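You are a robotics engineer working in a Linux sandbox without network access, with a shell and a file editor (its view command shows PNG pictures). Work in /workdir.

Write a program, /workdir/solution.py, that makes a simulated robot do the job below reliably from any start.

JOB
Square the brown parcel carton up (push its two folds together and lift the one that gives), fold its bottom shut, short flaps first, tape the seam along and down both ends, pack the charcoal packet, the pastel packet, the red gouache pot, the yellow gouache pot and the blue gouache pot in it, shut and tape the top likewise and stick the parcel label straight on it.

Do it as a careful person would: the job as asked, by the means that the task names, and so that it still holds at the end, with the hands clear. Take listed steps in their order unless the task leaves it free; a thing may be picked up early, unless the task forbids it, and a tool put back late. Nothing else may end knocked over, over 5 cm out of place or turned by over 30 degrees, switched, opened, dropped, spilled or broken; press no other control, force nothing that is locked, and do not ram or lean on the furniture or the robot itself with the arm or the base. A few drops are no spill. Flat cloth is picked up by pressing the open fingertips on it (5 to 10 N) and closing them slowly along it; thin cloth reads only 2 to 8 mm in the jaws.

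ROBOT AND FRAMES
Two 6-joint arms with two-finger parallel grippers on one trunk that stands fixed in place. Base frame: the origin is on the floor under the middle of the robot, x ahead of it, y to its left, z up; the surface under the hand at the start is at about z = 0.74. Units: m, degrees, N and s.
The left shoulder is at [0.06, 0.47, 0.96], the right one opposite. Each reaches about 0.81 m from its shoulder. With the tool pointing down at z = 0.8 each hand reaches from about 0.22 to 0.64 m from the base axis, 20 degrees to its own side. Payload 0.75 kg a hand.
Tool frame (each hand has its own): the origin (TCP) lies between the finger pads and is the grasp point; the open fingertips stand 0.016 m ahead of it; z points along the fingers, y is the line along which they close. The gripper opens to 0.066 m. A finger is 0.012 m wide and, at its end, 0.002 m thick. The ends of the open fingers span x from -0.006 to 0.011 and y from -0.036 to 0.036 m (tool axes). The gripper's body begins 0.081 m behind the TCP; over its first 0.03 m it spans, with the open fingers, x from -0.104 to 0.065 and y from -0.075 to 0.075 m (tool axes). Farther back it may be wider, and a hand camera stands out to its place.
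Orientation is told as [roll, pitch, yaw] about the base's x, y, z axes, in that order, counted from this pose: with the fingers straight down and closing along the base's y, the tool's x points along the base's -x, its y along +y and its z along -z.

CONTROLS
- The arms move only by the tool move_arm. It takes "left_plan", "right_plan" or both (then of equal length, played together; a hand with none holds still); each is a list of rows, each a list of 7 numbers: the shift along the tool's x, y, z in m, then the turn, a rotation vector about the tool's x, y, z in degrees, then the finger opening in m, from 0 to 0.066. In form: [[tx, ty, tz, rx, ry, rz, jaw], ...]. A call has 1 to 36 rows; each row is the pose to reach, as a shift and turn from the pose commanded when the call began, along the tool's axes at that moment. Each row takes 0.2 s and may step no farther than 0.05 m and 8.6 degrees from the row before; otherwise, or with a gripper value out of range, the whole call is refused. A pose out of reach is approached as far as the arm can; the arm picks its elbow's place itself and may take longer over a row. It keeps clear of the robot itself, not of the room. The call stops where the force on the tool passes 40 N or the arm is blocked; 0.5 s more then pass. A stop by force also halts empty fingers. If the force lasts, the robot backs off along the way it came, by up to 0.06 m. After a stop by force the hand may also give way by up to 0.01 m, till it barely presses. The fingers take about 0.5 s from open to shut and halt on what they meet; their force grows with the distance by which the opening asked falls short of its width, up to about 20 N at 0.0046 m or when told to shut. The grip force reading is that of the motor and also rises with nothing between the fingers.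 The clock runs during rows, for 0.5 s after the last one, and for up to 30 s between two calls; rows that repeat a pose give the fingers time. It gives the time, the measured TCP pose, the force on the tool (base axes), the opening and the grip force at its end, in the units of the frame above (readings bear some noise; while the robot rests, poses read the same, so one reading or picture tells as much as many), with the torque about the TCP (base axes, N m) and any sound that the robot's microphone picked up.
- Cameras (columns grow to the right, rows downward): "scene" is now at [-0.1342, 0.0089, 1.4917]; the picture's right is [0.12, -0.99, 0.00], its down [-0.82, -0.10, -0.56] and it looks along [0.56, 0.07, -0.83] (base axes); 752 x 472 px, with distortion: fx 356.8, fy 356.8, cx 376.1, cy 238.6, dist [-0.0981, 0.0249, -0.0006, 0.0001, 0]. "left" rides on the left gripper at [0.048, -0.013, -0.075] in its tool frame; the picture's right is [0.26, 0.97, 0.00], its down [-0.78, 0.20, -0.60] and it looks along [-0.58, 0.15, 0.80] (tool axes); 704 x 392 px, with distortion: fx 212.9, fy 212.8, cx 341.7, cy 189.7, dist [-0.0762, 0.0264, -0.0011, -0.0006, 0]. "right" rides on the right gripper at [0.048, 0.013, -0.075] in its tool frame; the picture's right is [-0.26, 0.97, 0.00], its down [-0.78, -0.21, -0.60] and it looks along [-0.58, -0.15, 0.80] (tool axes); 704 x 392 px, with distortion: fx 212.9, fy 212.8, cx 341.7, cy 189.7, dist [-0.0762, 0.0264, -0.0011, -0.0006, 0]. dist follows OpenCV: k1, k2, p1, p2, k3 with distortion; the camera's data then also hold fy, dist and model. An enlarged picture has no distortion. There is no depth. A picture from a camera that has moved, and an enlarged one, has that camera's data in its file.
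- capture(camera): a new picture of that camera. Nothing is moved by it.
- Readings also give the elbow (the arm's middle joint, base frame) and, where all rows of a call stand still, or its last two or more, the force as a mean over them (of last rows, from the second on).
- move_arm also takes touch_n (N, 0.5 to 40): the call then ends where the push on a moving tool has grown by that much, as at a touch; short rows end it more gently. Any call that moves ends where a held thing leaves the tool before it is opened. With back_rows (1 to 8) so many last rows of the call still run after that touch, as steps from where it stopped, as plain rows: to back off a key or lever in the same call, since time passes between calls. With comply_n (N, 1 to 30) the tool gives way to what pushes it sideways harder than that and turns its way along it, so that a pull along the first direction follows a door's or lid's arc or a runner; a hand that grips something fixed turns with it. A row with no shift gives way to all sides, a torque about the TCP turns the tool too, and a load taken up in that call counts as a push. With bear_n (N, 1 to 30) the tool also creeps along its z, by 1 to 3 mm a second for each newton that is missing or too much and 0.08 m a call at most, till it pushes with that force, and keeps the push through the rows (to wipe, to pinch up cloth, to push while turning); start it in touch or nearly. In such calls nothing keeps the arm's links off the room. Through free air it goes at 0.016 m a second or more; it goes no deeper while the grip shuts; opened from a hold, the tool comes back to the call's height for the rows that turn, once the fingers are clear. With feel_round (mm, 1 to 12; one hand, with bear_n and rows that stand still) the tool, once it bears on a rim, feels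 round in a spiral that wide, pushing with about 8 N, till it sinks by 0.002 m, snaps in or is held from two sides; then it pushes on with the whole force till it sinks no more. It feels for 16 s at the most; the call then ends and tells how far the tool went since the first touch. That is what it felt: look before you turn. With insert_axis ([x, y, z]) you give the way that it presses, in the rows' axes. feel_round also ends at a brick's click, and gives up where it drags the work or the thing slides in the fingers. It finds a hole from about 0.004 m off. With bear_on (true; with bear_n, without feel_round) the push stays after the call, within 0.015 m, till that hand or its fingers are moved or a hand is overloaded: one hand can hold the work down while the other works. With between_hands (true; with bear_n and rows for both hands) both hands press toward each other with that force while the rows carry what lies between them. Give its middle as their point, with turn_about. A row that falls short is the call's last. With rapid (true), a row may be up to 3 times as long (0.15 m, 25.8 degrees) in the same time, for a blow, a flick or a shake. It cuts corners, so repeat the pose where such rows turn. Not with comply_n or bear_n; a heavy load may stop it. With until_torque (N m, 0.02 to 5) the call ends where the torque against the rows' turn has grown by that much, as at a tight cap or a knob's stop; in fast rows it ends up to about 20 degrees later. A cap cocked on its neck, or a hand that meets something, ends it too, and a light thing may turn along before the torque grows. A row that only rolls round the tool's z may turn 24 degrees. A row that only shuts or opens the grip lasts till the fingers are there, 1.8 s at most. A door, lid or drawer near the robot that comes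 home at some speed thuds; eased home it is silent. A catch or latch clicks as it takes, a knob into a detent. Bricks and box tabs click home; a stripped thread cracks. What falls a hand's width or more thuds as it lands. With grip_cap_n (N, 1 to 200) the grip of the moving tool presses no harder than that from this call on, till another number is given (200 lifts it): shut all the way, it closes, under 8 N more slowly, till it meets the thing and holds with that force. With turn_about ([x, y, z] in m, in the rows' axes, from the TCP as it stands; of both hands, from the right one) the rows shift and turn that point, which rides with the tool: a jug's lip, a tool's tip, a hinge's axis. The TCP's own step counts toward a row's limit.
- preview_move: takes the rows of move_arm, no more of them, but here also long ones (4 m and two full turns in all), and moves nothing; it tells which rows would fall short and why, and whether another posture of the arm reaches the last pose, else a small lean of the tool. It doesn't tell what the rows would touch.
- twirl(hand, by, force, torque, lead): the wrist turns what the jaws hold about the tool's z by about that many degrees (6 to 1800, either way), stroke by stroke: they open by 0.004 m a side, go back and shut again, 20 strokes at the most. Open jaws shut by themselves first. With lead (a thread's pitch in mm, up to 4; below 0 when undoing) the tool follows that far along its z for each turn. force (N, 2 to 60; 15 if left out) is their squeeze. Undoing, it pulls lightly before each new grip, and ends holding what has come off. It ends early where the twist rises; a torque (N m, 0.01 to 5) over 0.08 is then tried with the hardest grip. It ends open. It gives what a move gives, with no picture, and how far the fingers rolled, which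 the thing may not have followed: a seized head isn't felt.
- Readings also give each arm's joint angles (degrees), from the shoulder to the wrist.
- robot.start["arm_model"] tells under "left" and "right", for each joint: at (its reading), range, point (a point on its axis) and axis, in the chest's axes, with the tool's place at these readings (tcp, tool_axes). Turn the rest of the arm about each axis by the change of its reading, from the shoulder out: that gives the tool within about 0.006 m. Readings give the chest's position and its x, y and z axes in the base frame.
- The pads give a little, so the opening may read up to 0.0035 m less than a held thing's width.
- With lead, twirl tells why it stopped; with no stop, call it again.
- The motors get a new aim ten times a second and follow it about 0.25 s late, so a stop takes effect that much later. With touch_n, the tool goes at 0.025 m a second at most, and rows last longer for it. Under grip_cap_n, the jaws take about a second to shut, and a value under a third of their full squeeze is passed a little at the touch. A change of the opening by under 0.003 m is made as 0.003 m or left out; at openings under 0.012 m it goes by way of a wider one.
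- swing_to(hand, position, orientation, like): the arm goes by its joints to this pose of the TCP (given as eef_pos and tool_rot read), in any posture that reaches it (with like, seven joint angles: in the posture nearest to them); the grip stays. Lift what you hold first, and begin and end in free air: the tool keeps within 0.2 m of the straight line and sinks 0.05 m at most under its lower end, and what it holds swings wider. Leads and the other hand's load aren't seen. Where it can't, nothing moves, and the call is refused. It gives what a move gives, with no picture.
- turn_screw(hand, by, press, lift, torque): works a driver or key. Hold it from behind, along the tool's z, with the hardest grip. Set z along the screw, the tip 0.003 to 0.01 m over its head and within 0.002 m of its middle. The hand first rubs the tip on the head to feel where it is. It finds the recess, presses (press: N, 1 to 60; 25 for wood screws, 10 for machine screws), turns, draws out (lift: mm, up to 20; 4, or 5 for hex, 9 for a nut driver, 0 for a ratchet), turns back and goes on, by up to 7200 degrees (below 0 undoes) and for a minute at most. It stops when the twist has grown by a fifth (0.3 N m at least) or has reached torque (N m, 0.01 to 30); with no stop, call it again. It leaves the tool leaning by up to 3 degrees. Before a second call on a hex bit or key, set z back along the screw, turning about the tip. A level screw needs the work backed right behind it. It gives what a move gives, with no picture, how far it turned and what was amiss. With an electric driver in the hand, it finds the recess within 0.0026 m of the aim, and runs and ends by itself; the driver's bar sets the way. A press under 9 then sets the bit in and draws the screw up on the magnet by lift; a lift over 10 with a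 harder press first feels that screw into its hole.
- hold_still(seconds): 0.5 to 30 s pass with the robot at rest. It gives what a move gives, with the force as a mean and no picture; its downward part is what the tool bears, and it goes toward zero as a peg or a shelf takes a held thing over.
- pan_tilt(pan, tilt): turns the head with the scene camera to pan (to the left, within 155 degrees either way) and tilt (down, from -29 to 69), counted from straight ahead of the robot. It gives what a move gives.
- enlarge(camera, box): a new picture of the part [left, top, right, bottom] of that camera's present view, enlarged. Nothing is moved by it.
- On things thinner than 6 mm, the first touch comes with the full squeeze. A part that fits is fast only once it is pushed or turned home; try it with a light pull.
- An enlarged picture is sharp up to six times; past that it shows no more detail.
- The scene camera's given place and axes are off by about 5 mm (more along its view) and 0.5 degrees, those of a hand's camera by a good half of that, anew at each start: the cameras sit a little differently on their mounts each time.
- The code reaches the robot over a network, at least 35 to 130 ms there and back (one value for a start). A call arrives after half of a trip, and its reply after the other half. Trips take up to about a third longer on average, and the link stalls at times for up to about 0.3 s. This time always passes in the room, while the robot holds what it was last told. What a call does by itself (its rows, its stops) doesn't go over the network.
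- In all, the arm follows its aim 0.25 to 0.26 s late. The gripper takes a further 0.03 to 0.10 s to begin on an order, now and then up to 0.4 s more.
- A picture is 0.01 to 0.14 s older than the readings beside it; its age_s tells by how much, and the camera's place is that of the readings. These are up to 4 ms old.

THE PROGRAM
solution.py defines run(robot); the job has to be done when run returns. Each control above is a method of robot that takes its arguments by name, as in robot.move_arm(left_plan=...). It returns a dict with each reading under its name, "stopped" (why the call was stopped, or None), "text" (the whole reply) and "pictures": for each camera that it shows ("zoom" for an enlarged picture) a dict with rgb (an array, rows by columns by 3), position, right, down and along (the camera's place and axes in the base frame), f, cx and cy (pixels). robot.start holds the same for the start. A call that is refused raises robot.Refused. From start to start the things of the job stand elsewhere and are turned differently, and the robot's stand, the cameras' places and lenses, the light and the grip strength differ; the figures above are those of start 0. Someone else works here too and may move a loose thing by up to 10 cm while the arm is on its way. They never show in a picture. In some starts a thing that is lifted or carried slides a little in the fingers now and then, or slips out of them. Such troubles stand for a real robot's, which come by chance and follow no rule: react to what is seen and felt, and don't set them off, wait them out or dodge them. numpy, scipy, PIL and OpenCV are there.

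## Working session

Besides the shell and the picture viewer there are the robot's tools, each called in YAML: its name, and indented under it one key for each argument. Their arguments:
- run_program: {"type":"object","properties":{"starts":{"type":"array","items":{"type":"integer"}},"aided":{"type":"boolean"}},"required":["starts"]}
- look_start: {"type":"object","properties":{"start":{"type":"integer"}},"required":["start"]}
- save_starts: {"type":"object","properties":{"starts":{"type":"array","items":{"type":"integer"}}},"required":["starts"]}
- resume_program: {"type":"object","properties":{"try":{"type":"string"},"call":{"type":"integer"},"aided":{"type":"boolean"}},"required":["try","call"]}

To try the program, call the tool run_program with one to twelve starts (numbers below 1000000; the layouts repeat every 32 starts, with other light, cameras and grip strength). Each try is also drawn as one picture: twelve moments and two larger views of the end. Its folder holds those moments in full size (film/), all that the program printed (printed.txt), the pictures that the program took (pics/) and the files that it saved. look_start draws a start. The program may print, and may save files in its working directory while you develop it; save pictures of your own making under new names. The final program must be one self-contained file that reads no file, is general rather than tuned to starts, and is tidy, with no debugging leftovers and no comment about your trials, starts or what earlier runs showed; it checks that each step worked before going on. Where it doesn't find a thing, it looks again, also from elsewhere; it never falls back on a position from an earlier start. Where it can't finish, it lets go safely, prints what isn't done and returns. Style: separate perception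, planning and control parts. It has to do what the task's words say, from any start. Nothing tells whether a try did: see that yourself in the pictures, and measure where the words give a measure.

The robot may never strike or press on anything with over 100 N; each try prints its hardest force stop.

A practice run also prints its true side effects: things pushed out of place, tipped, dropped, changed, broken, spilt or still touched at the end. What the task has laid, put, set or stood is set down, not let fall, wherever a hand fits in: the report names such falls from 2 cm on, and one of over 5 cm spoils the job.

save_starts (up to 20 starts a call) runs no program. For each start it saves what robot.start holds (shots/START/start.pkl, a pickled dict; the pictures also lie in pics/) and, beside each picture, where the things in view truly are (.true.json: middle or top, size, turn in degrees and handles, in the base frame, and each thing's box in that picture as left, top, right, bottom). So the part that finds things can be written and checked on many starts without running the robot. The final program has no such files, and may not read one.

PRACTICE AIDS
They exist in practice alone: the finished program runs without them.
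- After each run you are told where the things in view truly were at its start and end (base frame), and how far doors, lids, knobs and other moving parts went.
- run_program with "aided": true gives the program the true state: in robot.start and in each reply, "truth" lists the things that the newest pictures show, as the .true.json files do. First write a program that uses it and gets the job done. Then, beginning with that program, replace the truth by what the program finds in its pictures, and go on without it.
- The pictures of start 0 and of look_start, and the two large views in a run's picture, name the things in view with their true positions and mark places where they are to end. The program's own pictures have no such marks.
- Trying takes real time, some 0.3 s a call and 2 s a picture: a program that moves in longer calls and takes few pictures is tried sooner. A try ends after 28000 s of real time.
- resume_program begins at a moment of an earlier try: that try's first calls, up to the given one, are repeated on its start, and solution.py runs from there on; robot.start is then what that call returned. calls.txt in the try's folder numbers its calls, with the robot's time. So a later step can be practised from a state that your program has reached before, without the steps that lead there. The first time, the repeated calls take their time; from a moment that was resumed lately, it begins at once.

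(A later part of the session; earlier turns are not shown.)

```bash
cd /workdir; cat dev/src/e_job.py
```

```text
# ======================================================================================
# The job
# ======================================================================================

WORK_AREA = {FLAT_CARTON: ([0.37, 0.03], 0.17), GUN: ([0.38, -0.27], 0.16), LABEL: ([0.42, -0.42], 0.15)}


class Job:
    def __init__(self, robot):
        self.arms = Arms(robot)
        self.eyes = Eyes(self.arms)
        self.gun = self.gun_home = self.grip = self.carton = None

    def reach(self, paths, **options):
        """Brings hands to the start of their paths."""
        for hand, path in paths.items():
            self.arms.travel(hand, path)

    def park(self, hands=HANDS):
        for hand in hands:
            self.arms.park(hand)

    def hover(self, thing, frame, paths_for):
        """Brings the hands near a thing, and again if it has been moved meanwhile. Gives its frame."""
        for _ in range(4):
            self.reach(paths_for(frame))
            before, frame = frame, self.eyes.find(thing, frame[:2, 3])
            moved, turned = apart(before, frame)
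            if moved < 0.015 and turned < 10 and not self.arms.parked(*paths_for(frame)):
                return frame
        raise Trouble(f"the {thing.name} does not stay put")

    # Getting ready --------------------------------------------------------------------

    def calibrate(self):
        arms, eyes = self.arms, self.eyes
        arms.grip({hand: JAW_OPEN for hand in HANDS})
        for hand in HANDS:
            arms.synchronise(hand)
            arms.glide(hand, [PARK_JOINTS])
        eyes.turn_head(0)
        eyes.learn_table_hue()
        for hand in HANDS:
            seen = 0
            for joints in SURVEY_POSTURES:
                arms.glide(hand, [joints, joints])
                seen += eyes.sight_fingertips(hand)
            arms.glide(hand, [PARK_JOINTS])
            if seen < len(SURVEY_POSTURES):
                raise Trouble(f"the {hand} fingertips are not to be seen")
        if eyes.update_calibration() > 0.002:
            raise Trouble("the camera and the arms do not agree")

    def feel_table(self, hand, tool):
        """Touches the table from just above it, and corrects the calibration by what is felt."""
        arms = self.arms
        corners = tip_corners(JAW_OPEN)
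        arms.follow({hand: raised(tool, TABLE_Z + 0.002 - place(tool, corners)[:, 2].min())}, step=0.01)
        if arms.feel_down(hand) and place(arms.measured(hand), corners)[:, 2].min() < TABLE_Z + 0.0055:
            self.eyes.calibration.touches += [(hand, arms.told(hand), corners, TABLE_Z)] * 3
            self.eyes.update_calibration()
        arms.move({hand: raised(tool, 0.015)}, step=0.01)

    def draw_gun_aside(self):
        arms, eyes = self.arms, self.eyes
        gun = self.hover(GUN, eyes.find(GUN, *WORK_AREA[GUN]),
                         lambda frame: {RIGHT: [raised(gun_hold(frame), 0.1), gun_hold(frame)]})
        self.gun_home = gun
        arms.park(RIGHT)
        self.gun = gun_aside(eyes.room([place(gun, corners) for corners in GUN_BULK]), gun)
        self.grasp_gun(gun)
        arms.follow({RIGHT: gun_hold(self.gun)}, step=0.012)
        self.let_go_of_gun()

    def grasp_gun(self, gun, force=FULL_GRIP, later=()):
        """Takes the lying gun by its handle, in a posture that also suits later poses."""
        arms = self.arms
        arms.grip({RIGHT: JAW_OPEN})
        gun = self.hover(GUN, gun, lambda frame: {RIGHT: [raised(gun_hold(frame), 0.1), gun_hold(frame), *later]})
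        arms.follow({RIGHT: [raised(gun_hold(gun), 0.05), gun_hold(gun)]}, step=0.015)
        arms.grip({RIGHT: 0.0}, force)
        if abs(arms.width(RIGHT) - HANDLE_WIDTH) > 0.005:
            raise Trouble("the gun's handle is not in the jaws")
        return gun

    def let_go_of_gun(self):
        self.grip, self.arms.load[RIGHT] = None, NO_LOAD
        self.arms.busy.discard(RIGHT)
        self.arms.grip({RIGHT: JAW_OPEN})
        self.arms.follow({RIGHT: raised(self.arms.wanted(RIGHT), 0.12)})

    def lay_carton_ready(self):
        """Slides the flat carton to where the fingers can get at both folds. Gives its frame."""
        arms, eyes = self.arms, self.eyes
        self.park()
        flat = eyes.find(FLAT_CARTON, *WORK_AREA[FLAT_CARTON])
        goal = squaring_place(eyes.room(FLAT_CARTON.at(flat)))
        for attempt in range(4):
            moved, turned = apart(flat, goal)
            if moved < 0.008 + 0.004 * attempt and turned < 3 + attempt:
                return flat
            flat = self.hover(FLAT_CARTON, flat, lambda frame: both(on_flat_carton, [frame, frame, goal], [0.08, 0, 0]))
            arms.follow(both(on_flat_carton, [flat] * 2, [0.02, -0.004]), step=0.012)
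            show(arms, 'pressed')
            arms.follow(both(on_flat_carton, [goal], [-0.004]), step=0.012, angle=2)
            show(arms, 'dragged')
            arms.follow(both(on_flat_carton, [goal], [0.08]))
            flat = eyes.find(FLAT_CARTON, goal[:2, 3], 0.15)
            print('flat', mm(flat[:2, 3]), yaw_of(flat).round(1), 'goal', mm(goal[:2, 3]), yaw_of(goal).round(1))
        raise Trouble("the flat carton cannot be slid into the clear")

    # Squaring -------------------------------------------------------------------------

    def open_carton(self, flat, height):
        """Pushes the folds together and lifts the right one, to well beyond square for the creases to set."""
        arms = self.arms

        def folds(angles, squeezes):
            return both(lambda hand, angle, squeeze: at_fold(hand, flat, angle, squeeze, height * (hand == RIGHT)),
                        angles, squeezes)

        beside = folds([2], [-0.012])
        arms.follow({hand: [raised(path[0], 0.06), raised(path[0], 0.02)] for hand, path in beside.items()})
        for hand in HANDS:
            self.feel_table(hand, beside[hand][0])
        for _ in range(3):
            arms.follow(folds([2, 2], [-0.008, -0.003]), step=0.005, hold=1)
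            show(arms, 'beside')
            if max(abs(arms.lag(hand)[2]) for hand in HANDS) < 0.001:
                break
            arms.take_up_lag(*HANDS)
            arms.follow({hand: raised(path[0], 0.012) for hand, path in beside.items()})
        arms.follow(folds([2], [0.012]), step=0.005, hold=1)
        show(arms, 'pre'); angles('wall')
        for rising in np.array_split(np.arange(4, 91, 2), 4):
            arms.follow(folds(rising, np.interp(rising, [35, 90], [0.012, 0.007])), step=0.012)
            show(arms, 'th%d' % rising[-1]); angles('wall')
        beyond = np.arange(95, OVERBEND + 1, 5)
        arms.follow(folds(beyond, [0.005] * len(beyond)), step=0.015)
        show(arms, 'over'); angles('wall')
        arms.wait(30)
        back = np.arange(OVERBEND - 5, 84, -5)
        arms.follow(folds(back, np.interp(back, [90, 110], [0.002, 0.007])), step=0.015)
        along = flat[:3, 0]
        arms.follow({LEFT: [shifted(arms.wanted(LEFT), offset) for offset in (0.03 * (Z - along), 0.15 * Z - 0.05 * along)],
                     RIGHT: [shifted(arms.wanted(RIGHT), offset) for offset in (0.04 * along, 0.06 * (Z + along))]},
                    step=0.012)
        angles('wall')

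    def stand_up(self, carton, angle):
        """Takes the lying carton by its short bottom flaps, squares it and stands it on its top flaps."""
        arms = self.arms
        goal = standing(FOLDING_PLACE, BOTTOM_UP_Z)
        square = lying(*carton[:2, 3], yaw_of(carton))
        lifted = pose([0.45, 0.02, 0.93], goal[:3, :3] @ turn(X, 90))
        frames = [raised(square, 0.05), lifted, raised(blend(lifted, goal, 0.5), 0.025), raised(goal, 0.03)]
        approach = both(round_short_flap, [raised(carton, 0.06), carton, carton], [angle] * 3, [0] * 3, [0.065, 0.05, 0])
        carrying = both(round_short_flap, frames, [90] * 4, [0, 10, 10, 10])
        arms.grip({hand: 0.055 for hand in HANDS})
        self.reach({hand: approach[hand] + carrying[hand] for hand in HANDS})
        arms.follow(approach, step=0.02)
        arms.grip({hand: 0.0 for hand in HANDS}, 8)
        show(arms, 'pinch'); angles('wall', 'bottom')
        arms.follow(both(round_short_flap, [raised(square, 0.01)]), angle=3)
        show(arms, 'squared'); angles('wall')
        arms.follow(carrying, step=0.02, angle=4)
        show(arms, 'up'); angles('wall')
        arms.follow(both(round_short_flap, [goal], [90], [10]), step=0.012)
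        show(arms, 'down'); angles('wall')
        arms.grip({hand: PUSHING_JAW for hand in HANDS})
        arms.follow(both(round_short_flap, [goal], [90], [10], [0.055]))
        angles()
        self.carton = Carton(goal)

    def carry(self, stages, hold, squeeze):
        """Squeezes the carton between the hands at a place on its end walls, and takes it through the stages."""
        arms, carton = self.arms, self.carton.frame

        def holds(stages, gap):
            return both(lambda hand, stage: at_end_wall(hand, stage[0], hold, gap, stage[1]), stages)

        approach = {hand: down_to_end_wall(hand, carton, hold) for hand in HANDS}
        arms.grip({hand: JAW_OPEN for hand in HANDS})
        self.reach({hand: approach[hand] + holds(stages, 0.0)[hand] for hand in HANDS})
        arms.follow(approach)
        gap, frame = -squeeze, carton
        arms.follow(holds([(carton, 70)], gap), step=0.008, hold=1)
        self.carton, held = None, self.carton
        for first in range(0, len(stages), 4):
            give = (arms.lag(RIGHT) - arms.lag(LEFT)) @ frame[:3, 0] / 2
            show(arms, 'carry %d gap %d give %d' % (first, gap * 1e3, give * 1e3))
            gap = np.clip(gap + give - squeeze, -squeeze - 0.012, -squeeze + 0.004)
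            arms.follow(holds(stages[first:first + 4], gap), step=0.015, angle=3.5)
            frame = stages[first:first + 4][-1][0]
        show(arms, 'carried', q=True); angles('wall')
        arms.follow(holds(stages[-1:], 0.02), step=0.012)
        self.carton = replace(held, frame=frame)

    def move_carton(self, spot, lift):
        goal = standing(spot, self.carton.frame[2, 3])
        self.carry(moving(self.carton.frame, goal, lift), MOVING_HOLD, 0.007)
        self.arms.follow({hand: down_to_end_wall(hand, goal, MOVING_HOLD)[::-1] for hand in HANDS})

    def turn_over(self):
        self.carry(turning_over(self.carton.frame), TURNING_HOLD, 0.01)
        self.carton = Carton(standing(PACKING_PLACE, UPRIGHT_Z))
        self.arms.follow({hand: shifted(self.arms.wanted(hand), 0.02 * SIGN[hand] * self.carton.frame[:3, 0] + 0.14 * Z)
                          for hand in HANDS})

    # Folding --------------------------------------------------------------------------

    def fold_short_flaps(self, start, most, seconds):
        """Bends the short flaps in well beyond level, for them to stay about level."""
        arms, carton = self.arms, self.carton.frame
        inward = np.linspace(start - 20, most, 20)
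        paths = both(on_short_flap, [raised(carton, 0.06)] + [carton] * 20, np.r_[inward[0], inward])
        arms.grip({hand: PUSHING_JAW for hand in HANDS})
        self.reach(paths)
        arms.follow(paths, step=0.015)
        self.carton = replace(self.carton, short=(90, 90))
        show(arms, 'short', q=True); angles('bottom', 'wall')
        arms.wait(seconds)
        arms.follow(both(on_short_flap, [carton] * 6 + [raised(carton, 0.06)], np.r_[np.linspace(most, 60, 6), 60]))
        angles('bottom', 'wall')

    def spread_long_flaps(self):
        """Bends the long flaps outward, to make room for the hand."""
        arms, carton = self.arms, self.carton.frame
        outward = np.linspace(-22, 72, 12)
        paths = both(spreading, [raised(carton, 0.06)] + [carton] * 12, np.r_[outward[0], outward])
        arms.grip({hand: 0.0 for hand in HANDS})
        self.reach(paths)
        arms.follow(paths, step=0.015)
        show(arms, 'spread'); angles('top')
        arms.follow(both(spreading, [carton] * 3 + [raised(carton, 0.07)], [50, 30, 15, 15]))
        self.carton = replace(self.carton, long=(-SPREAD, -SPREAD))
        angles('top')

    def fold_long_flaps(self):
        """Folds the long flaps shut, and leaves the left hand holding both down."""
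        arms, carton = self.arms, self.carton.frame
        start = min(*self.carton.long, 0)
        inward = np.linspace(start - 10, 90, 14)
        paths = both(on_long_flap, [raised(carton, 0.08)] + [carton] * 15, np.r_[inward[0], inward[0], inward],
                     [0.3 * start / 1000 - 0.012] * 2 + [0.0] * 14)
        arms.grip({LEFT: HOLDING_JAW, RIGHT: PUSHING_JAW})
        self.reach(paths)
        arms.follow(paths, step=0.015)
        arms.follow(both(on_long_flap, [carton], [90], [0.014]), step=0.005, hold=10)
        self.carton = replace(self.carton, long=(90, 90))
        show(arms, 'long'); angles('bottom', 'wall')
        arms.follow({LEFT: [on_long_flap(LEFT, carton, 90, 0.008), astride_seam(carton, 0.008), astride_seam(carton, 0.016)]},
                    step=0.012)
        arms.busy.add(LEFT)
        arms.follow({RIGHT: raised(on_long_flap(RIGHT, carton, 90), 0.06)})
        show(arms, 'astride'); angles('bottom')

    # Packing --------------------------------------------------------------------------

    def pack(self, good, places):
        """Takes one of the goods from where it was last seen, and sets it down in its slot."""
        arms, grip, carton = self.arms, goods_grip(good), self.carton.frame
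        others = [frame for other, frame in places.items() if other is not good]
        way_in = [frame @ grip for frame in into_slot(good, carton)]

        def way_down(frame):
            hold = goods_hold(good, frame, carton, others) @ grip
            return [raised(hold, CLEAR_OF_FLAPS - good.foot), raised(hold, 0.05), hold]

        arms.grip({LEFT: JAW_OPEN})
        found = self.hover(good, places[good], lambda frame: {LEFT: way_down(frame) + way_down(frame)[:1] + way_in})
        high, _, hold = way_down(found)
        arms.follow({LEFT: way_down(found)[:2]}, hold=1)
        arms.take_up_lag(LEFT)
        arms.follow({LEFT: hold}, step=0.012)
        print(good.name, 'found', fr(found), 'true', tru(good.name))
        arms.grip({LEFT: 0.0}, GENTLE_GRIP)
        show(arms, 'grip', [LEFT])
        if abs(arms.width(LEFT) - good.size[1]) > 0.009:
            raise Trouble(f"the {good.name} is not in the jaws")
        arms.follow({LEFT: [high, *way_in[:3]]}, step=0.02, hold=1)
        inhand(self, good, grip)
        arms.take_up_lag(LEFT)
        arms.follow({LEFT: raised(way_in[3], 0.003)}, step=0.008)
        arms.feel_down(LEFT, 0.008)
        show(arms, 'set', [LEFT]); inhand(self, good, grip)
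        arms.grip({LEFT: arms.width(LEFT) + 0.009})
        arms.follow({LEFT: [raised(way_in[3], 0.03), way_in[1], way_in[0]]}, step=0.015)
        inhand(self, good, grip)

    # Taping ---------------------------------------------------------------------------

    def take_gun(self):
        """Lifts the gun in a light grip, so that it swings down onto its rest, and then grips it hard."""
        arms, carton = self.arms, self.carton.frame
        later = way_to_seam(self.gun, carton) + [gun_on(carton, *waypoint) for stroke in STROKES for waypoint in stroke.coming]
        for _ in range(4):
            self.gun = self.grasp_gun(self.gun, 13, [lifting(self.gun)] + [frame @ gun_grip() for frame in later])
            self.hold_gun(gun_grip())
            try:
                arms.follow({RIGHT: lifting(self.gun)}, step=0.015, hold=3)
                arms.grip({RIGHT: 0.0}, FULL_GRIP)
                show(arms, 'lifted', [RIGHT], True)
                return self.move_gun(way_to_seam(self.gun, carton))
            except Slipped:
                self.let_go_of_gun()
        raise Trouble("the gun keeps slipping out of the jaws")

    def hold_gun(self, grip):
        self.grip = grip
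        self.arms.busy.add(RIGHT)
        self.arms.load[RIGHT] = (GUN_MASS, place(invert(grip), GUN_WEIGHT_AT))

    def move_gun(self, frames, **options):
        self.arms.follow({RIGHT: [frame @ self.grip for frame in frames]}, **options)

    def roll(self, waypoints, **options):
        self.move_gun([gun_on(self.carton.frame, *waypoint) for waypoint in waypoints], **options)

    def roller_lag(self):
        roller = place(invert(self.grip), ROLLER)
        return place(self.arms.measured(RIGHT), roller) - place(self.arms.wanted(RIGHT), roller)

    def stroke(self, stroke, shift):
        """Lays tape along one face, pressing till it is heard to come off the roll. False if it never is."""
        sounds, pressing = self.arms.sounds, np.array(stroke.pressing, float)
        normal = unit(self.carton.frame[:3, :3] @ (pressing[0] * -X if pressing[0] else Z))
        heard = sounds.count("rip")
        rolling = np.array(stroke.rolling)
        rolling[[0, -1], :2] += shift * np.outer([-1, 1], unit(rolling[-1, :2] - rolling[0, :2]))
        depth = -0.012
        self.roll([*stroke.coming, rolling[0] + depth * pressing], step=0.012)
        while depth < 0.045 and sounds.count("rip") == heard and self.roller_lag() @ normal < stroke.most_lag:
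            depth += np.clip(0.4 * (0.7 * stroke.most_lag - self.roller_lag() @ normal), 0.003, 0.006)
            self.roll([rolling[0] + depth * pressing], step=0.005, hold=1)
        lag = max(self.roller_lag() @ normal + 0.003, 0.65 * stroke.most_lag)
        for waypoint in rolling:
            depth += np.clip(lag - self.roller_lag() @ normal, 0.0, 0.003)
            self.roll([waypoint + depth * pressing], step=0.007, angle=3)
            laid = sounds.count("rip") > heard if waypoint[1] < 0.02 else laid
            if waypoint[1] < 0.02: last = waypoint + depth * pressing; rep = gunrep(self, last)
        print(rep, 'depth', mm(depth), 'rips', sounds.count('rip') - heard)
        self.roll(stroke.leaving, step=0.012)
        return laid

    def tape(self):
        """Tapes the seam that the left hand holds shut, and goes again over what has stayed bare."""
        arms, carton = self.arms, self.carton.frame
        strokes, astride = STROKES, True
        for shift in (0.0, 0.01, -0.008, 0.015):
            grip = self.eyes.held_gun()
            self.hold_gun(self.grip if grip is None else grip)
            silent = []
            for stroke in strokes:
                if stroke is ALONG_NEAR_HALF and astride:
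                    if ALONG_FAR_HALF in silent:
                        silent += STROKES[2:]
                        break
                    arms.follow({LEFT: [astride_seam(carton, -0.02), beside_seam(carton, -0.02), beside_seam(carton, 0.016)]},
                                step=0.015)
                    astride = False
                self.roll([(stroke.coming[0][0], 0.045, stroke.coming[0][2])])
                if not self.stroke(stroke, shift):
                    silent.append(stroke)
            self.roll([(0.0, 0.05, 90)] * (stroke is DOWN_NEAR_WALL) + [OVER_FAR_END])
            self.move_gun([beyond_carton(carton)])
            bare = self.eyes.bare_spots(carton, [spot for stroke in STROKES for spot in stroke.shows_at])
            strokes = [stroke for stroke in STROKES if stroke in silent or set(stroke.shows_at) & set(bare)]
            print('todo', [STROKES.index(s) for s in strokes])
            if not strokes:
                return
        raise Trouble("the tape does not take")

    def put_gun_down(self, place_for_it):
        """Stands the gun on its roller and lowers the handle, in a light grip that lets it swing back."""
        arms, beyond = self.arms, beyond_carton(self.carton.frame)
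        touching_down, lying_flat = laying_down(place_for_it, self.grip)
        high = shifted(touching_down @ invert(self.grip), [0.0, -0.03, 0.11])
        self.move_gun([beyond] + swung(beyond, high))
        arms.follow({RIGHT: [shifted(touching_down, [0.0, -0.01, 0.05]), raised(touching_down, 0.01)]})
        arms.follow({RIGHT: raised(touching_down, -0.004)}, step=0.005)
        show(arms, 'toe', [RIGHT], True); print(tru('red tape gun'))
        arms.grip({RIGHT: 0.0}, 12)
        arms.load[RIGHT] = NO_LOAD
        arms.follow({RIGHT: lying_flat}, step=0.012)
        show(arms, 'flat', [RIGHT]); print(tru('red tape gun'))
        self.gun = place_for_it
        self.let_go_of_gun()
```

```bash
cd /workdir; cat dev/src/c_view.py
```

```text
# ======================================================================================
# Perception: pictures and shapes in them
# ======================================================================================

def ramp(values, low, high):
    """-1 below the low value, 1 above the high one."""
    return np.clip((values - low) / (high - low) * 2 - 1, -1, 1)


def all_of(*scores):
    return np.minimum.reduce(scores)


class View:
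    """An undistorted picture. Its hues count from that of the table, which takes out the colour cast."""

    def __init__(self, picture, mount=np.eye(4), table_hue=(0.0, 0.0)):
        axes = np.column_stack([picture["right"], picture["down"], picture["along"]])
        self.told = pose(picture["position"], axes)
        self.camera = self.told @ mount
        self.focal, self.centre = picture["f"], np.array([picture["cx"], picture["cy"]])
        self.rgb = cv2.GaussianBlur(picture["rgb"].astype(np.float32), (0, 0), 0.8)
        logs = np.log(self.rgb + 4)
        self.light = logs.mean(axis=2)
        self.red = logs[..., 0] - logs[..., 1] - np.float32(table_hue[0])
        self.yellow = logs[..., 1] - logs[..., 2] - np.float32(table_hue[1])
        self.seen = np.ones(self.light.shape, bool)

    def hide(self, solids):
        """Sets aside what these dark solids may cover."""
        coloured = (np.maximum.reduce([brown(self), red(self), orange(self)]) > 0.5) | (
            (table_green(self) > 0.5) & (self.light > table_light(self) - 0.3))
        self.seen &= (self.mask(solids) == 0) | coloured

    def only_seen(self, evidence):
        return (evidence * self.seen).astype(np.float32)

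    def project(self, points):
        local = place(invert(self.camera), points)
        return self.centre + self.focal * local[..., :2] / local[..., 2:]

    def on_level(self, pixels, height):
        """Where the rays through pixels meet a level plane."""
        flat = (np.asarray(pixels, float) - self.centre) / self.focal
        rays = np.concatenate([flat, np.ones_like(flat[..., :1])], axis=-1) @ self.camera[:3, :3].T
        return self.camera[:3, 3] + rays * (height - self.camera[2, 3]) / rays[..., 2:]

    def scale(self, point):
        """Pixels per metre at a point."""
        return self.focal / place(invert(self.camera), point)[2]

    def mask(self, solids):
        """The pixels covered by convex solids, each given by its corners."""
        mask = np.zeros(self.light.shape, np.uint8)
        for corners in solids:
            pixels = np.clip(self.project(corners), -4000, 4000)
            cv2.fillConvexPoly(mask, cv2.convexHull(np.round(pixels * 16).astype(np.int32)), 1, cv2.LINE_8, 4)
        return mask

    def sample(self, image, points):
        pixels = self.project(points)
        return map_coordinates(image, [pixels[..., 1], pixels[..., 0]], order=1, cval=0.0)


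def grey(view):
    return all_of(ramp(-view.yellow, 0.04, 0.12), ramp(-np.abs(view.red - 0.08), -0.26, -0.16),
                  ramp(view.yellow, -0.55, -0.42))


def table_green(view):
    return all_of(ramp(-view.red, -0.14, -0.04), ramp(view.red, -0.26, -0.16), ramp(view.yellow, -0.26, -0.16))


def brown(view):
    return all_of(ramp(view.red, 0.11, 0.21), ramp(view.yellow - view.red, -0.48, -0.36),
                  ramp(-view.yellow, -0.46, -0.36), ramp(view.yellow, -0.12, -0.02))


def red(view):
    return all_of(ramp(view.red - view.yellow, 0.36, 0.52), ramp(view.red, 0.3, 0.4))


def orange(view):
    return all_of(ramp(view.red + view.yellow, 0.75, 0.95), ramp(view.yellow, 0.2, 0.3))


def yellow(view):
    return all_of(ramp(view.yellow, 0.2, 0.3), ramp(view.yellow - view.red, -0.06, 0.06))


def blue(view):
    return ramp(-view.yellow, 0.36, 0.5)


def green(view):
    return all_of(ramp(0.5 * np.maximum(view.yellow, 0) - view.red, 0.14, 0.26), ramp(-view.red, -0.06, 0.02))


def table_light(view):
    bare = (table_green(view) > 0) & view.seen
    return float(np.median(view.light[bare] if bare.sum() > 500 else view.light))


def black(view):
    """Dark or neutral, as a black thing with a white label is."""
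    dark = all_of(ramp(table_light(view) - view.light, 0.6, 1.0), ramp(-np.hypot(view.red, view.yellow), -0.42, -0.3))
    return np.maximum(grey(view), dark)


def white(view):
    """Bright paper, with the print on it filled in."""
    light = cv2.morphologyEx(view.light, cv2.MORPH_CLOSE, np.ones((9, 9), np.uint8))
    return all_of(ramp(light - table_light(view), 0.05, 0.45), ramp(-cv2.medianBlur(view.yellow, 5), -0.02, 0.06))


def among_goods(colour):
    """Evidence for a coloured thing. Wood speaks against it, the table and other colours a little, print not at all."""
    def evidence(view):
        others = np.maximum.reduce([other(view) for other in (red, yellow, blue, green, table_green)])
        against = np.maximum(np.minimum(brown(view), -grey(view)), 0.4 * np.minimum(others, -grey(view)))
        own = colour(view)
        return np.where(own > 0, own, -np.maximum(against, 0))

    return evidence


def refine(view, evidence, solids_at, start, steps):
    """The parameters for which a model's outline takes in the most evidence."""
    def cost(change):
        return -cv2.sumElems(cv2.multiply(evidence, view.mask(solids_at(start + change * steps)), dtype=cv2.CV_32F))[0]

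    start, steps = np.asarray(start, float), np.asarray(steps, float)
    change = np.zeros(len(start))
    for size in (1.0, 0.4):
        simplex = change + size * np.vstack([np.zeros(len(start)), np.eye(len(start))])
        change = minimize(cost, change, method="Nelder-Mead",
                          options={"initial_simplex": simplex, "xatol": 0.03, "fatol": np.inf}).x
    return start + change * steps


def agreement(view, evidence, solids):
    """The share of a model that is in view, and the shares of that part which speak for and against it."""
    mask = view.mask(solids) > 0
    area = max(cv2.contourArea(cv2.convexHull(view.project(corners).astype(np.float32))) for corners in solids)
    shown = evidence[mask & view.seen]
    count = max(len(shown), 1)
    return count / max(mask.sum(), area, 1), (shown > 0.2).sum() / count, (shown < -0.2).sum() / count


def search(view, evidence, solids, height, centre, reach, yaws, cell=0.004):
    """The x, y and yaw at which the plan of the solids best matches the evidence on a level plane."""
    half = int(max(np.linalg.norm(corners[:, :2], axis=1).max() for corners in solids) / cell) + 4
    count = int(reach / cell)
    steps = np.arange(-count - half, count + half + 1) * cell
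    grid = np.stack(np.broadcast_arrays(centre[0] + steps, centre[1] + steps[:, None], height), axis=-1)
    plan = np.where(np.abs(grid[..., 1]) < TABLE_HALF_WIDTH, view.sample(evidence, grid), -0.5).astype(np.float32)
    found = []
    for yaw in yaws:
        inside = np.zeros((2 * half + 1,) * 2, np.float32)
        for corners in solids:
            cells = np.round((corners @ turn(Z, yaw).T)[:, :2] / cell + half).astype(np.int32)
            cv2.fillConvexPoly(inside, cv2.convexHull(cells), 1)
        ring = cv2.dilate(inside, np.ones((7, 7), np.uint8)) - inside
        scores = cv2.matchTemplate(plan, inside - 0.5 * ring, cv2.TM_CCORR)
        _, best, _, (column, row) = cv2.minMaxLoc(scores)
        found.append((best, centre[0] + (column - count) * cell, centre[1] + (row - count) * cell, yaw))
    return np.array(max(found)[1:])


@dataclass(frozen=True, eq=False)
class Thing:
    """Something that lies on a level surface: its convex solids, with the origin at its foot."""
    name: str
    solids: tuple
    colour: object
    foot: float
    yaws: range

    @property
    def size(self):
        return np.ptp(np.vstack(self.solids), axis=0)

    def at(self, frame):
        return [place(frame, corners) for corners in self.solids]


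def packet(name, length, height, colour):
    return Thing(name, (block((-length / 2, length / 2), (-0.0225, 0.0225), (0, height)),), colour, BOARD_Z,
                 range(-90, 90, 6))


def pot(name, colour):
    return Thing(name, (drum(0, 0, 0.021, (0, 0.036)), drum(0, 0, 0.019, (0.036, 0.052))), among_goods(colour), BOARD_Z,
                 range(1))


def wedge(half_length, half_width):
    """A part of the flat carton, which stands a little off the table toward its right fold."""
    across = (-half_width, half_width)
    return np.vstack([block((-half_length,), across, (0.0, 0.008)), block((half_length,), across, (0.006, 0.014)),
                      block((WIDTH - FLAT_HALF,), across, (0.0, 0.014))])


GOODS = (packet("charcoal packet", 0.14, 0.024, black), packet("pastel packet", 0.085, 0.022, among_goods(green)),
         pot("red gouache pot", red), pot("yellow gouache pot", yellow), pot("blue gouache pot", blue))
FLAT_CARTON = Thing("carton", (wedge(FLAT_HALF + 0.002, WALL / 2), wedge(FLAT_HALF - 0.003, WALL / 2 + FLAP)),
                    brown, TABLE_Z, range(-180, 0, 4))
GUN = Thing("tape gun", (block((-0.153, -0.033), (-0.0255, -0.0055), (0.014, 0.044)), drum(0.036, 0.0085, 0.037, (0.054,))),
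            red, TABLE_Z, range(-180, 180, 5))
LABEL = Thing("label", (block((-LABEL_LENGTH / 2, LABEL_LENGTH / 2), (-LABEL_WIDTH / 2, LABEL_WIDTH / 2), (0,)),),
              white, TABLE_Z + LABEL_Z, range(-90, 90, 5))


GUN_COLOURED = (GUN.solids[0], drum(*GUN_ROLL[:2], ROLL_RADIUS, (0.006, 0.054)),
                np.vstack([drum(*GUN_ROLLER[:2], ROLLER_RADIUS + 0.001, (0.006, 0.054)), block((0.075,), (0.045,), (0.006, 0.054))]))


def gun_grip(hang=GUN_HANG, along=0.0):
    """The hand's pose in the gun's frame, with the gun swung down in the jaws."""
    return pose(GUN_HOLD + [along, 0.0, GUN_Z - 0.004], turn(Y, -hang) @ rolled(DOWN, 180))


def locate(view, thing, near, reach):
    """The frame of a thing near a place, or None if the picture does not show it."""
    evidence = view.only_seen(thing.colour(view))
    top = thing.foot + np.vstack(thing.solids)[:, 2].max()
    x, y, yaw = search(view, evidence, thing.solids, top - 0.3 * thing.size[2], near, reach, thing.yaws)
    x, y, yaw = refine(view, evidence, lambda guess: thing.at(level(*guess[:2], thing.foot, guess[2])),
                       [x, y, yaw], [0.006, 0.006, 4.0 * (len(thing.yaws) > 1)])
    frame = level(x, y, thing.foot, yaw)
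    shown, for_it, against_it = agreement(view, evidence, thing.at(frame))
    return frame if shown > 0.45 and for_it > 0.42 and against_it < 0.25 else None


def tube(frame, angle):
    """The carton with all its flaps straight, and its walls at an angle to each other."""
    cos, sin = cos_sin(angle)
    corners = block((-END + 0.001, END - 0.001), (-1, 1), (-WALL / 2 - FLAP, WALL / 2 + FLAP))
    corners[:, :2] = corners[:, :1] * [1, 0] + corners[:, 1:2] * [cos * WIDTH / 2, sin * WIDTH / 2 + CARD]
    return [place(frame, corners)]


@dataclass(frozen=True)
class Carton:
    """The standing carton, and by how much its upper flaps are folded in."""
    frame: np.ndarray
    short: tuple = (0.0, 0.0)
    long: tuple = (0.0, 0.0)

    def solids(self):
        solids = [block((-END, END), (-SIDE, SIDE), (TABLE_Z - self.frame[2, 3], LONG_HINGE))]
        for angles, axis, reach, half, height in ((self.short, X, END, SIDE - 0.006, SHORT_HINGE),
                                                  (self.long, Y, SIDE, END - 0.004, LONG_HINGE)):
            for side, angle in zip((-1, 1), angles):
                cos, sin = cos_sin(angle)
                axes = np.column_stack([cos * Z - sin * side * axis, np.cross(Z, axis), sin * Z + cos * side * axis])
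                hinge = side * (reach - CARD / 2) * axis + height * Z
                solids.append(place(pose(hinge, axes), block((0, FLAP), (-half, half), (-CARD / 2, CARD / 2))))
        return [place(self.frame, corners) for corners in solids]


def lying(x, y, yaw, angle=90):
    """The frame of a carton that lies on a long wall, with its bottom flaps toward the robot."""
    return pose([x, y, TABLE_Z + CARD + cos_sin(angle)[1] * WIDTH / 2], turn(Z, yaw) @ turn(X, 90))


class Room:
    """How far places on the table are from anything that is not bare table."""
    CELL, CORNER = 0.004, np.array([0.15, -0.6])

    def __init__(self, view, leaving):
        rows, columns = np.indices((160, 300))
        grid = np.dstack([self.CORNER + self.CELL * np.dstack([rows, columns]), np.full(rows.shape, TABLE_Z)])
        gone = cv2.dilate(view.mask(leaving), np.ones((13, 13), np.uint8)) > 0
        taken = view.sample(((table_green(view) < 0) & view.seen & ~gone).astype(float), grid) > 0.5
        taken = cv2.morphologyEx(taken.astype(np.uint8), cv2.MORPH_OPEN, np.ones((3, 3), np.uint8))
        self.distance = self.CELL * (cv2.distanceTransform(1 - taken, cv2.DIST_L2, 5)
                                     - cv2.distanceTransform(taken, cv2.DIST_L2, 5))

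    def around(self, points):
        """The least distance of the points; below zero where they are in something."""
        cells = (points[:, :2] - self.CORNER) / self.CELL
        return map_coordinates(self.distance, cells.T, order=1, mode="nearest").min()


# ======================================================================================
# Perception: the robot itself
# ======================================================================================

DECK = block((0.0, 0.19), (-0.7, 0.7), (0.835,))
HAND_SOLIDS = (block((-0.035, 0.035), (-0.08, 0.08), (-0.19, -0.078)),
               block((-0.108, 0.0), (-0.04, 0.04), (-0.14, -0.078)),
               block((0.0, 0.075), (-0.035, 0.035), (-0.13, -0.06)))
SURVEY_POSTURES = np.array([[37, 41, 75, 25, 69, -149], [53, 34, 61, 61, 83, -159], [33, 34, 112, 94, 92, -144],
                            [58, 40, 67, 47, 68, -79], [31, 33, 90, 65, 61, -9], [52, 36, 83, 86, 26, 45],
                            [40, 19, 115, 78, 39, 58], [48, 24, 77, 21, 83, 19]], float)
MOUNT_SPREAD = np.array([0.0035, 0.0035, 0.006, 0.4, 0.4, 0.4])
OFFSET_SPREAD = np.array([1.0, 0.8, 0.8, 2.5, 2.5, 2.0])


def finger(side, width, length=0.02, margin=0.0):
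    """Corners of the end of a finger, in the tool frame."""
    def section(back):
        half, thickness = 0.0052 + 0.24 * back + margin, min(0.0015 + 0.5 * back, 0.028) + margin
        return block((-half, half), side * (width / 2 + np.array([0.0003 - margin, thickness])), (margin - back,))

    return np.vstack([section(0.0), section(min(length, 0.05)), section(length)]) + FINGERTIP


def robot_solids(hand, joints, width):
    tool, points, _ = chain(hand, joints)
    solids = [place(tool, corners) for corners in HAND_SOLIDS]
    solids += [place(tool, finger(side, width, 0.095, 0.003)) for side in (-1, 1)]
    ends = [points[0], points[2], points[4], backed(tool, 0.15)[:3, 3]]
    cube = block(*[(-0.035, 0.035)] * 3)
    return solids + [np.vstack([first + cube, second + cube]) for first, second in zip(ends, ends[1:])]


def find_fingertips(view, tool, width):
    """Pairs of a point in the tool frame and its pixel, for each fingertip that stands out."""
    darkest, ground = np.percentile(view.rgb[..., 1], [5, 75])
    dark = np.maximum(ramp((ground - view.rgb[..., 1]) / (ground - darkest + 1), 0.3, 0.7),
                      ramp(-view.yellow, 0.06, 0.2)).astype(np.float32)
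    reach, play, rim = (np.array([0.035, 0.004, 0.004]) * view.scale(tool[:3, 3])).astype(int)
    masks = [view.mask([place(tool, finger(side, width))]) for side in (-1, 1)]
    both = masks[0] | masks[1]
    left, top, wide, high = cv2.boundingRect(cv2.dilate(both, np.ones((2 * rim + 1,) * 2, np.uint8)))
    window = np.pad(dark, reach)[top:top + high + 2 * reach, left:left + wide + 2 * reach]
    rows, columns = np.indices(dark.shape)
    scores = []
    for side, mask in zip((-1, 1), masks):
        end, root = view.project(place(tool, FINGERTIP + [[0, side * width / 2, 0], [0, side * width / 2, -0.018]]))
        ahead = (columns - root[0]) * (end - root)[0] + (rows - root[1]) * (end - root)[1] > 0
        ring = cv2.dilate(mask, cv2.getStructuringElement(cv2.MORPH_ELLIPSE, (2 * rim + 1,) * 2)) > both
        template = ((mask.astype(np.float32) - ring) * ahead)[top:top + high, left:left + wide]
        scores.append(cv2.matchTemplate(window, template / (np.abs(template).sum() + 1), cv2.TM_CCORR))
    column, row = cv2.minMaxLoc((scores[0] + scores[1])[play:-play, play:-play])[3]
    found = []
    for side, score in zip((-1, 1), scores):
        _, best, _, spot = cv2.minMaxLoc(score[row:row + 2 * play + 1, column:column + 2 * play + 1])
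        point = FINGERTIP + [0, side * width / 2, -0.004]
        if best > 0.6:
            found.append((point, view.project(place(tool, point)) + np.add(spot, (column, row)) - reach))
    return found


class Calibration:
    """Finds the scene camera's mounting error and the errors of the joint readings from the fingertips."""

    def __init__(self):
        self.sightings, self.touches = [], []
        self.mount, self.offset = self._unpack(np.zeros(18))

    @staticmethod
    def _unpack(values):
        shift, tilt = np.split(values[:6] * MOUNT_SPREAD, 2)
        return (pose(shift, Rotation.from_rotvec(tilt, degrees=True).as_matrix()),
                dict(zip(HANDS, values[6:].reshape(2, 6) * OFFSET_SPREAD)))

    def _misfits(self, values):
        mount, offset = self._unpack(values)
        misfits = []
        for hand, told, point, camera, slope in self.sightings:
            spot = place(invert(camera @ mount) @ corrected(hand, *told, offset[hand]), point)
            misfits += list(spot[:2] - slope * spot[2])
        for hand, told, corners, height in self.touches:
            misfits.append(place(corrected(hand, *told, offset[hand]), corners)[:, 2].min() - height)
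        return np.r_[np.array(misfits) / 0.0008, values]

    def solve(self):
        """Returns the typical misfit that is left."""
        result = least_squares(self._misfits, np.zeros(18), loss="soft_l1")
        self.mount, self.offset = self._unpack(result.x)
        return 0.0008 * np.median(np.abs(result.fun[:-18]))


# ======================================================================================
# Perception: looking
# ======================================================================================

HEAD_TILT = 56


class Eyes:
    """Takes the pictures, and finds things in them."""

    def __init__(self, arms):
        self.arms = arms
        self.calibration = Calibration()
        self.table_hue = (0.0, 0.0)
        self.lens = None

    def turn_head(self, pan):
        self.arms.call("pan_tilt", pan=pan, tilt=HEAD_TILT)
        self.lens = self.arms.call("capture", camera="scene")["pictures"]["scene"]

    def look(self, point, radius):
        """An enlarged picture that shows at least so much on every side of a point."""
        whole = View(self.lens)
        flat = (whole.project(point) - whole.centre) / whole.focal
        pixel = whole.centre + whole.focal * flat * (1 + self.lens.get("dist", [0])[0] * min(flat @ flat, 1.5))
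        size = np.array(whole.light.shape[::-1])
        half = size * min(radius * whole.scale(point) / size[1], 0.5)
        pixel = np.clip(pixel, half, size - half)
        reply = self.arms.call("enlarge", camera="scene", box=np.r_[pixel - half, pixel + half].astype(int).tolist())
        view = View(reply["pictures"]["zoom"], self.calibration.mount, self.table_hue)
        view.hide([DECK] + [corners for hand in HANDS
                            for corners in robot_solids(hand, self.arms.joints(hand), self.arms.width(hand))])
        return view

    def learn_table_hue(self):
        self.table_hue = (0.0, 0.0)
        view = self.look(np.array([0.65, 0.15, TABLE_Z]), 0.25)
        spots = block(np.linspace(0.55, 0.85, 30), np.linspace(-0.05, 0.4, 30), (TABLE_Z,))
        self.table_hue = tuple(np.median(view.sample(hue, spots)) for hue in (view.red, view.yellow))

    def sight_fingertips(self, hand):
        tool = self.arms.measured(hand)
        view = self.look(tool[:3, 3], 0.08)
        found = find_fingertips(view, tool, self.arms.width(hand))
        self.calibration.sightings += [(hand, self.arms.told(hand), point, view.told, (pixel - view.centre) / view.focal)
                                       for point, pixel in found]
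        return len(found)

    def update_calibration(self):
        misfit = self.calibration.solve()
        for hand in HANDS:
            self.arms.set_offset(hand, self.calibration.offset[hand])
        return misfit

    def spot(self, thing, near, reach):
        """One look for a thing within a distance of a place."""
        centre = np.array([near[0], near[1], thing.foot])
        return locate(self.look(centre, reach + 0.55 * thing.size.max()), thing, near, reach)

    def find(self, thing, near, reach=0.11):
        """The frame of a thing. Failing a first look it looks wider, then from other places."""
        frame = self.spot(thing, near, reach)
        if frame is None:
            for hand in self.arms.free_hands():
                self.arms.park(hand)
            frame = self.spot(thing, near, reach + 0.1)
        for pan in (25, -25):
            if frame is None:
                self.turn_head(pan)
                frame = self.spot(thing, near, reach + 0.2)
                self.turn_head(0)
        if frame is None:
            raise Trouble(f"the {thing.name} is not to be seen")
        return frame

    def room(self, leaving):
        """The free room on the table once the given solids have left it."""
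        return Room(self.look(np.array([0.42, 0.0, TABLE_Z]), 0.33), leaving)

    def lying_carton(self, x, y, yaw, angle):
        """The frame and wall angle of the opened carton, or None if there is none about there."""
        view = self.look(lying(x, y, yaw)[:3, 3], 0.26)
        evidence = view.only_seen(brown(view))
        found = refine(view, evidence, lambda guess: tube(lying(*guess), guess[3]), [x, y, yaw, angle],
                       [0.02, 0.02, 6, 8])
        shown, for_it, _ = agreement(view, evidence, tube(lying(*found), found[3]))
        return (lying(*found), found[3]) if shown > 0.4 and for_it > 0.85 else None

    def standing_carton(self, expected):
        """The standing carton as it is seen, or None if there is none like the expected one about there."""
        view = self.look(expected.frame[:3, 3], 0.27)
        evidence = view.only_seen(brown(view))

        def carton(guess):
            return Carton(level(*guess[:2], expected.frame[2, 3], guess[2]), tuple(guess[3:5]), tuple(guess[5:]))

        found = np.r_[expected.frame[:2, 3], yaw_of(expected.frame), expected.short, expected.long]
        for steps in ([0.03, 0.03, 8, 0, 0, 0, 0], [0.005, 0.005, 2, 6, 6, 6, 6]):
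            found = refine(view, evidence, lambda guess: carton(guess).solids(), found, steps)
        shown, for_it, _ = agreement(view, evidence, carton(found).solids())
        print('   seen', mm(found[:2]), found[2:].round(0), round(shown, 2), round(for_it, 2), '| true', truebox())
        return carton(found) if shown > 0.3 and for_it > 0.7 else None

    def held_gun(self):
        """The right hand's pose in the frame of the gun that it holds, or None if it is not seen there."""
        tool = self.arms.measured(RIGHT)
        view = self.look(place(tool @ invert(gun_grip()), GUN_ROLL + 0.02 * X), 0.17)
        evidence = view.only_seen(np.maximum(red(view), orange(view)))

        def solids(guess):
            return [place(tool @ invert(gun_grip(*guess)), corners) for corners in GUN_COLOURED]

        found = refine(view, evidence, solids, [GUN_HANG, 0.0], [5, 0.008])
        shown, for_it, _ = agreement(view, evidence, solids(found))
        print('   gun', found[0].round(), mm(found[1]), round(shown, 2), round(for_it, 2), 'roller err', rollererr(tool @ invert(gun_grip(*found))))
        plausible = abs(found[0] - GUN_HANG) < 16 and abs(found[1]) < 0.03
        return gun_grip(*found) if plausible and shown > 0.5 and for_it > 0.4 else None

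    def bare_spots(self, carton, spots):
        """Those of the places on the seam's line that are in view and look like the card beside them."""
        view = self.look(place(carton, LID * Z), 0.17)
        patch = block((-0.003, 0, 0.003), (-0.008, 0, 0.008), (0,))

        def colour(spot):
            points = place(carton, spot + patch)
            seen = view.sample(view.seen.astype(np.float32), points).min() > 0.5
            return np.median([view.sample(hue, points) for hue in (view.red, view.yellow)], axis=1) if seen else None

        bare = []
        for spot in spots:
            on, *beside = (colour(np.add(spot, across * Y)) for across in (0.0, -0.046, 0.046))
            contrasts = [np.linalg.norm(on - card) for card in beside if card is not None and on is not None]
            print('%.2f' % min(contrasts, default=9), end=' ')
            if min(contrasts, default=np.inf) < 0.05:
                bare.append(spot)
        print()
        return bare
```

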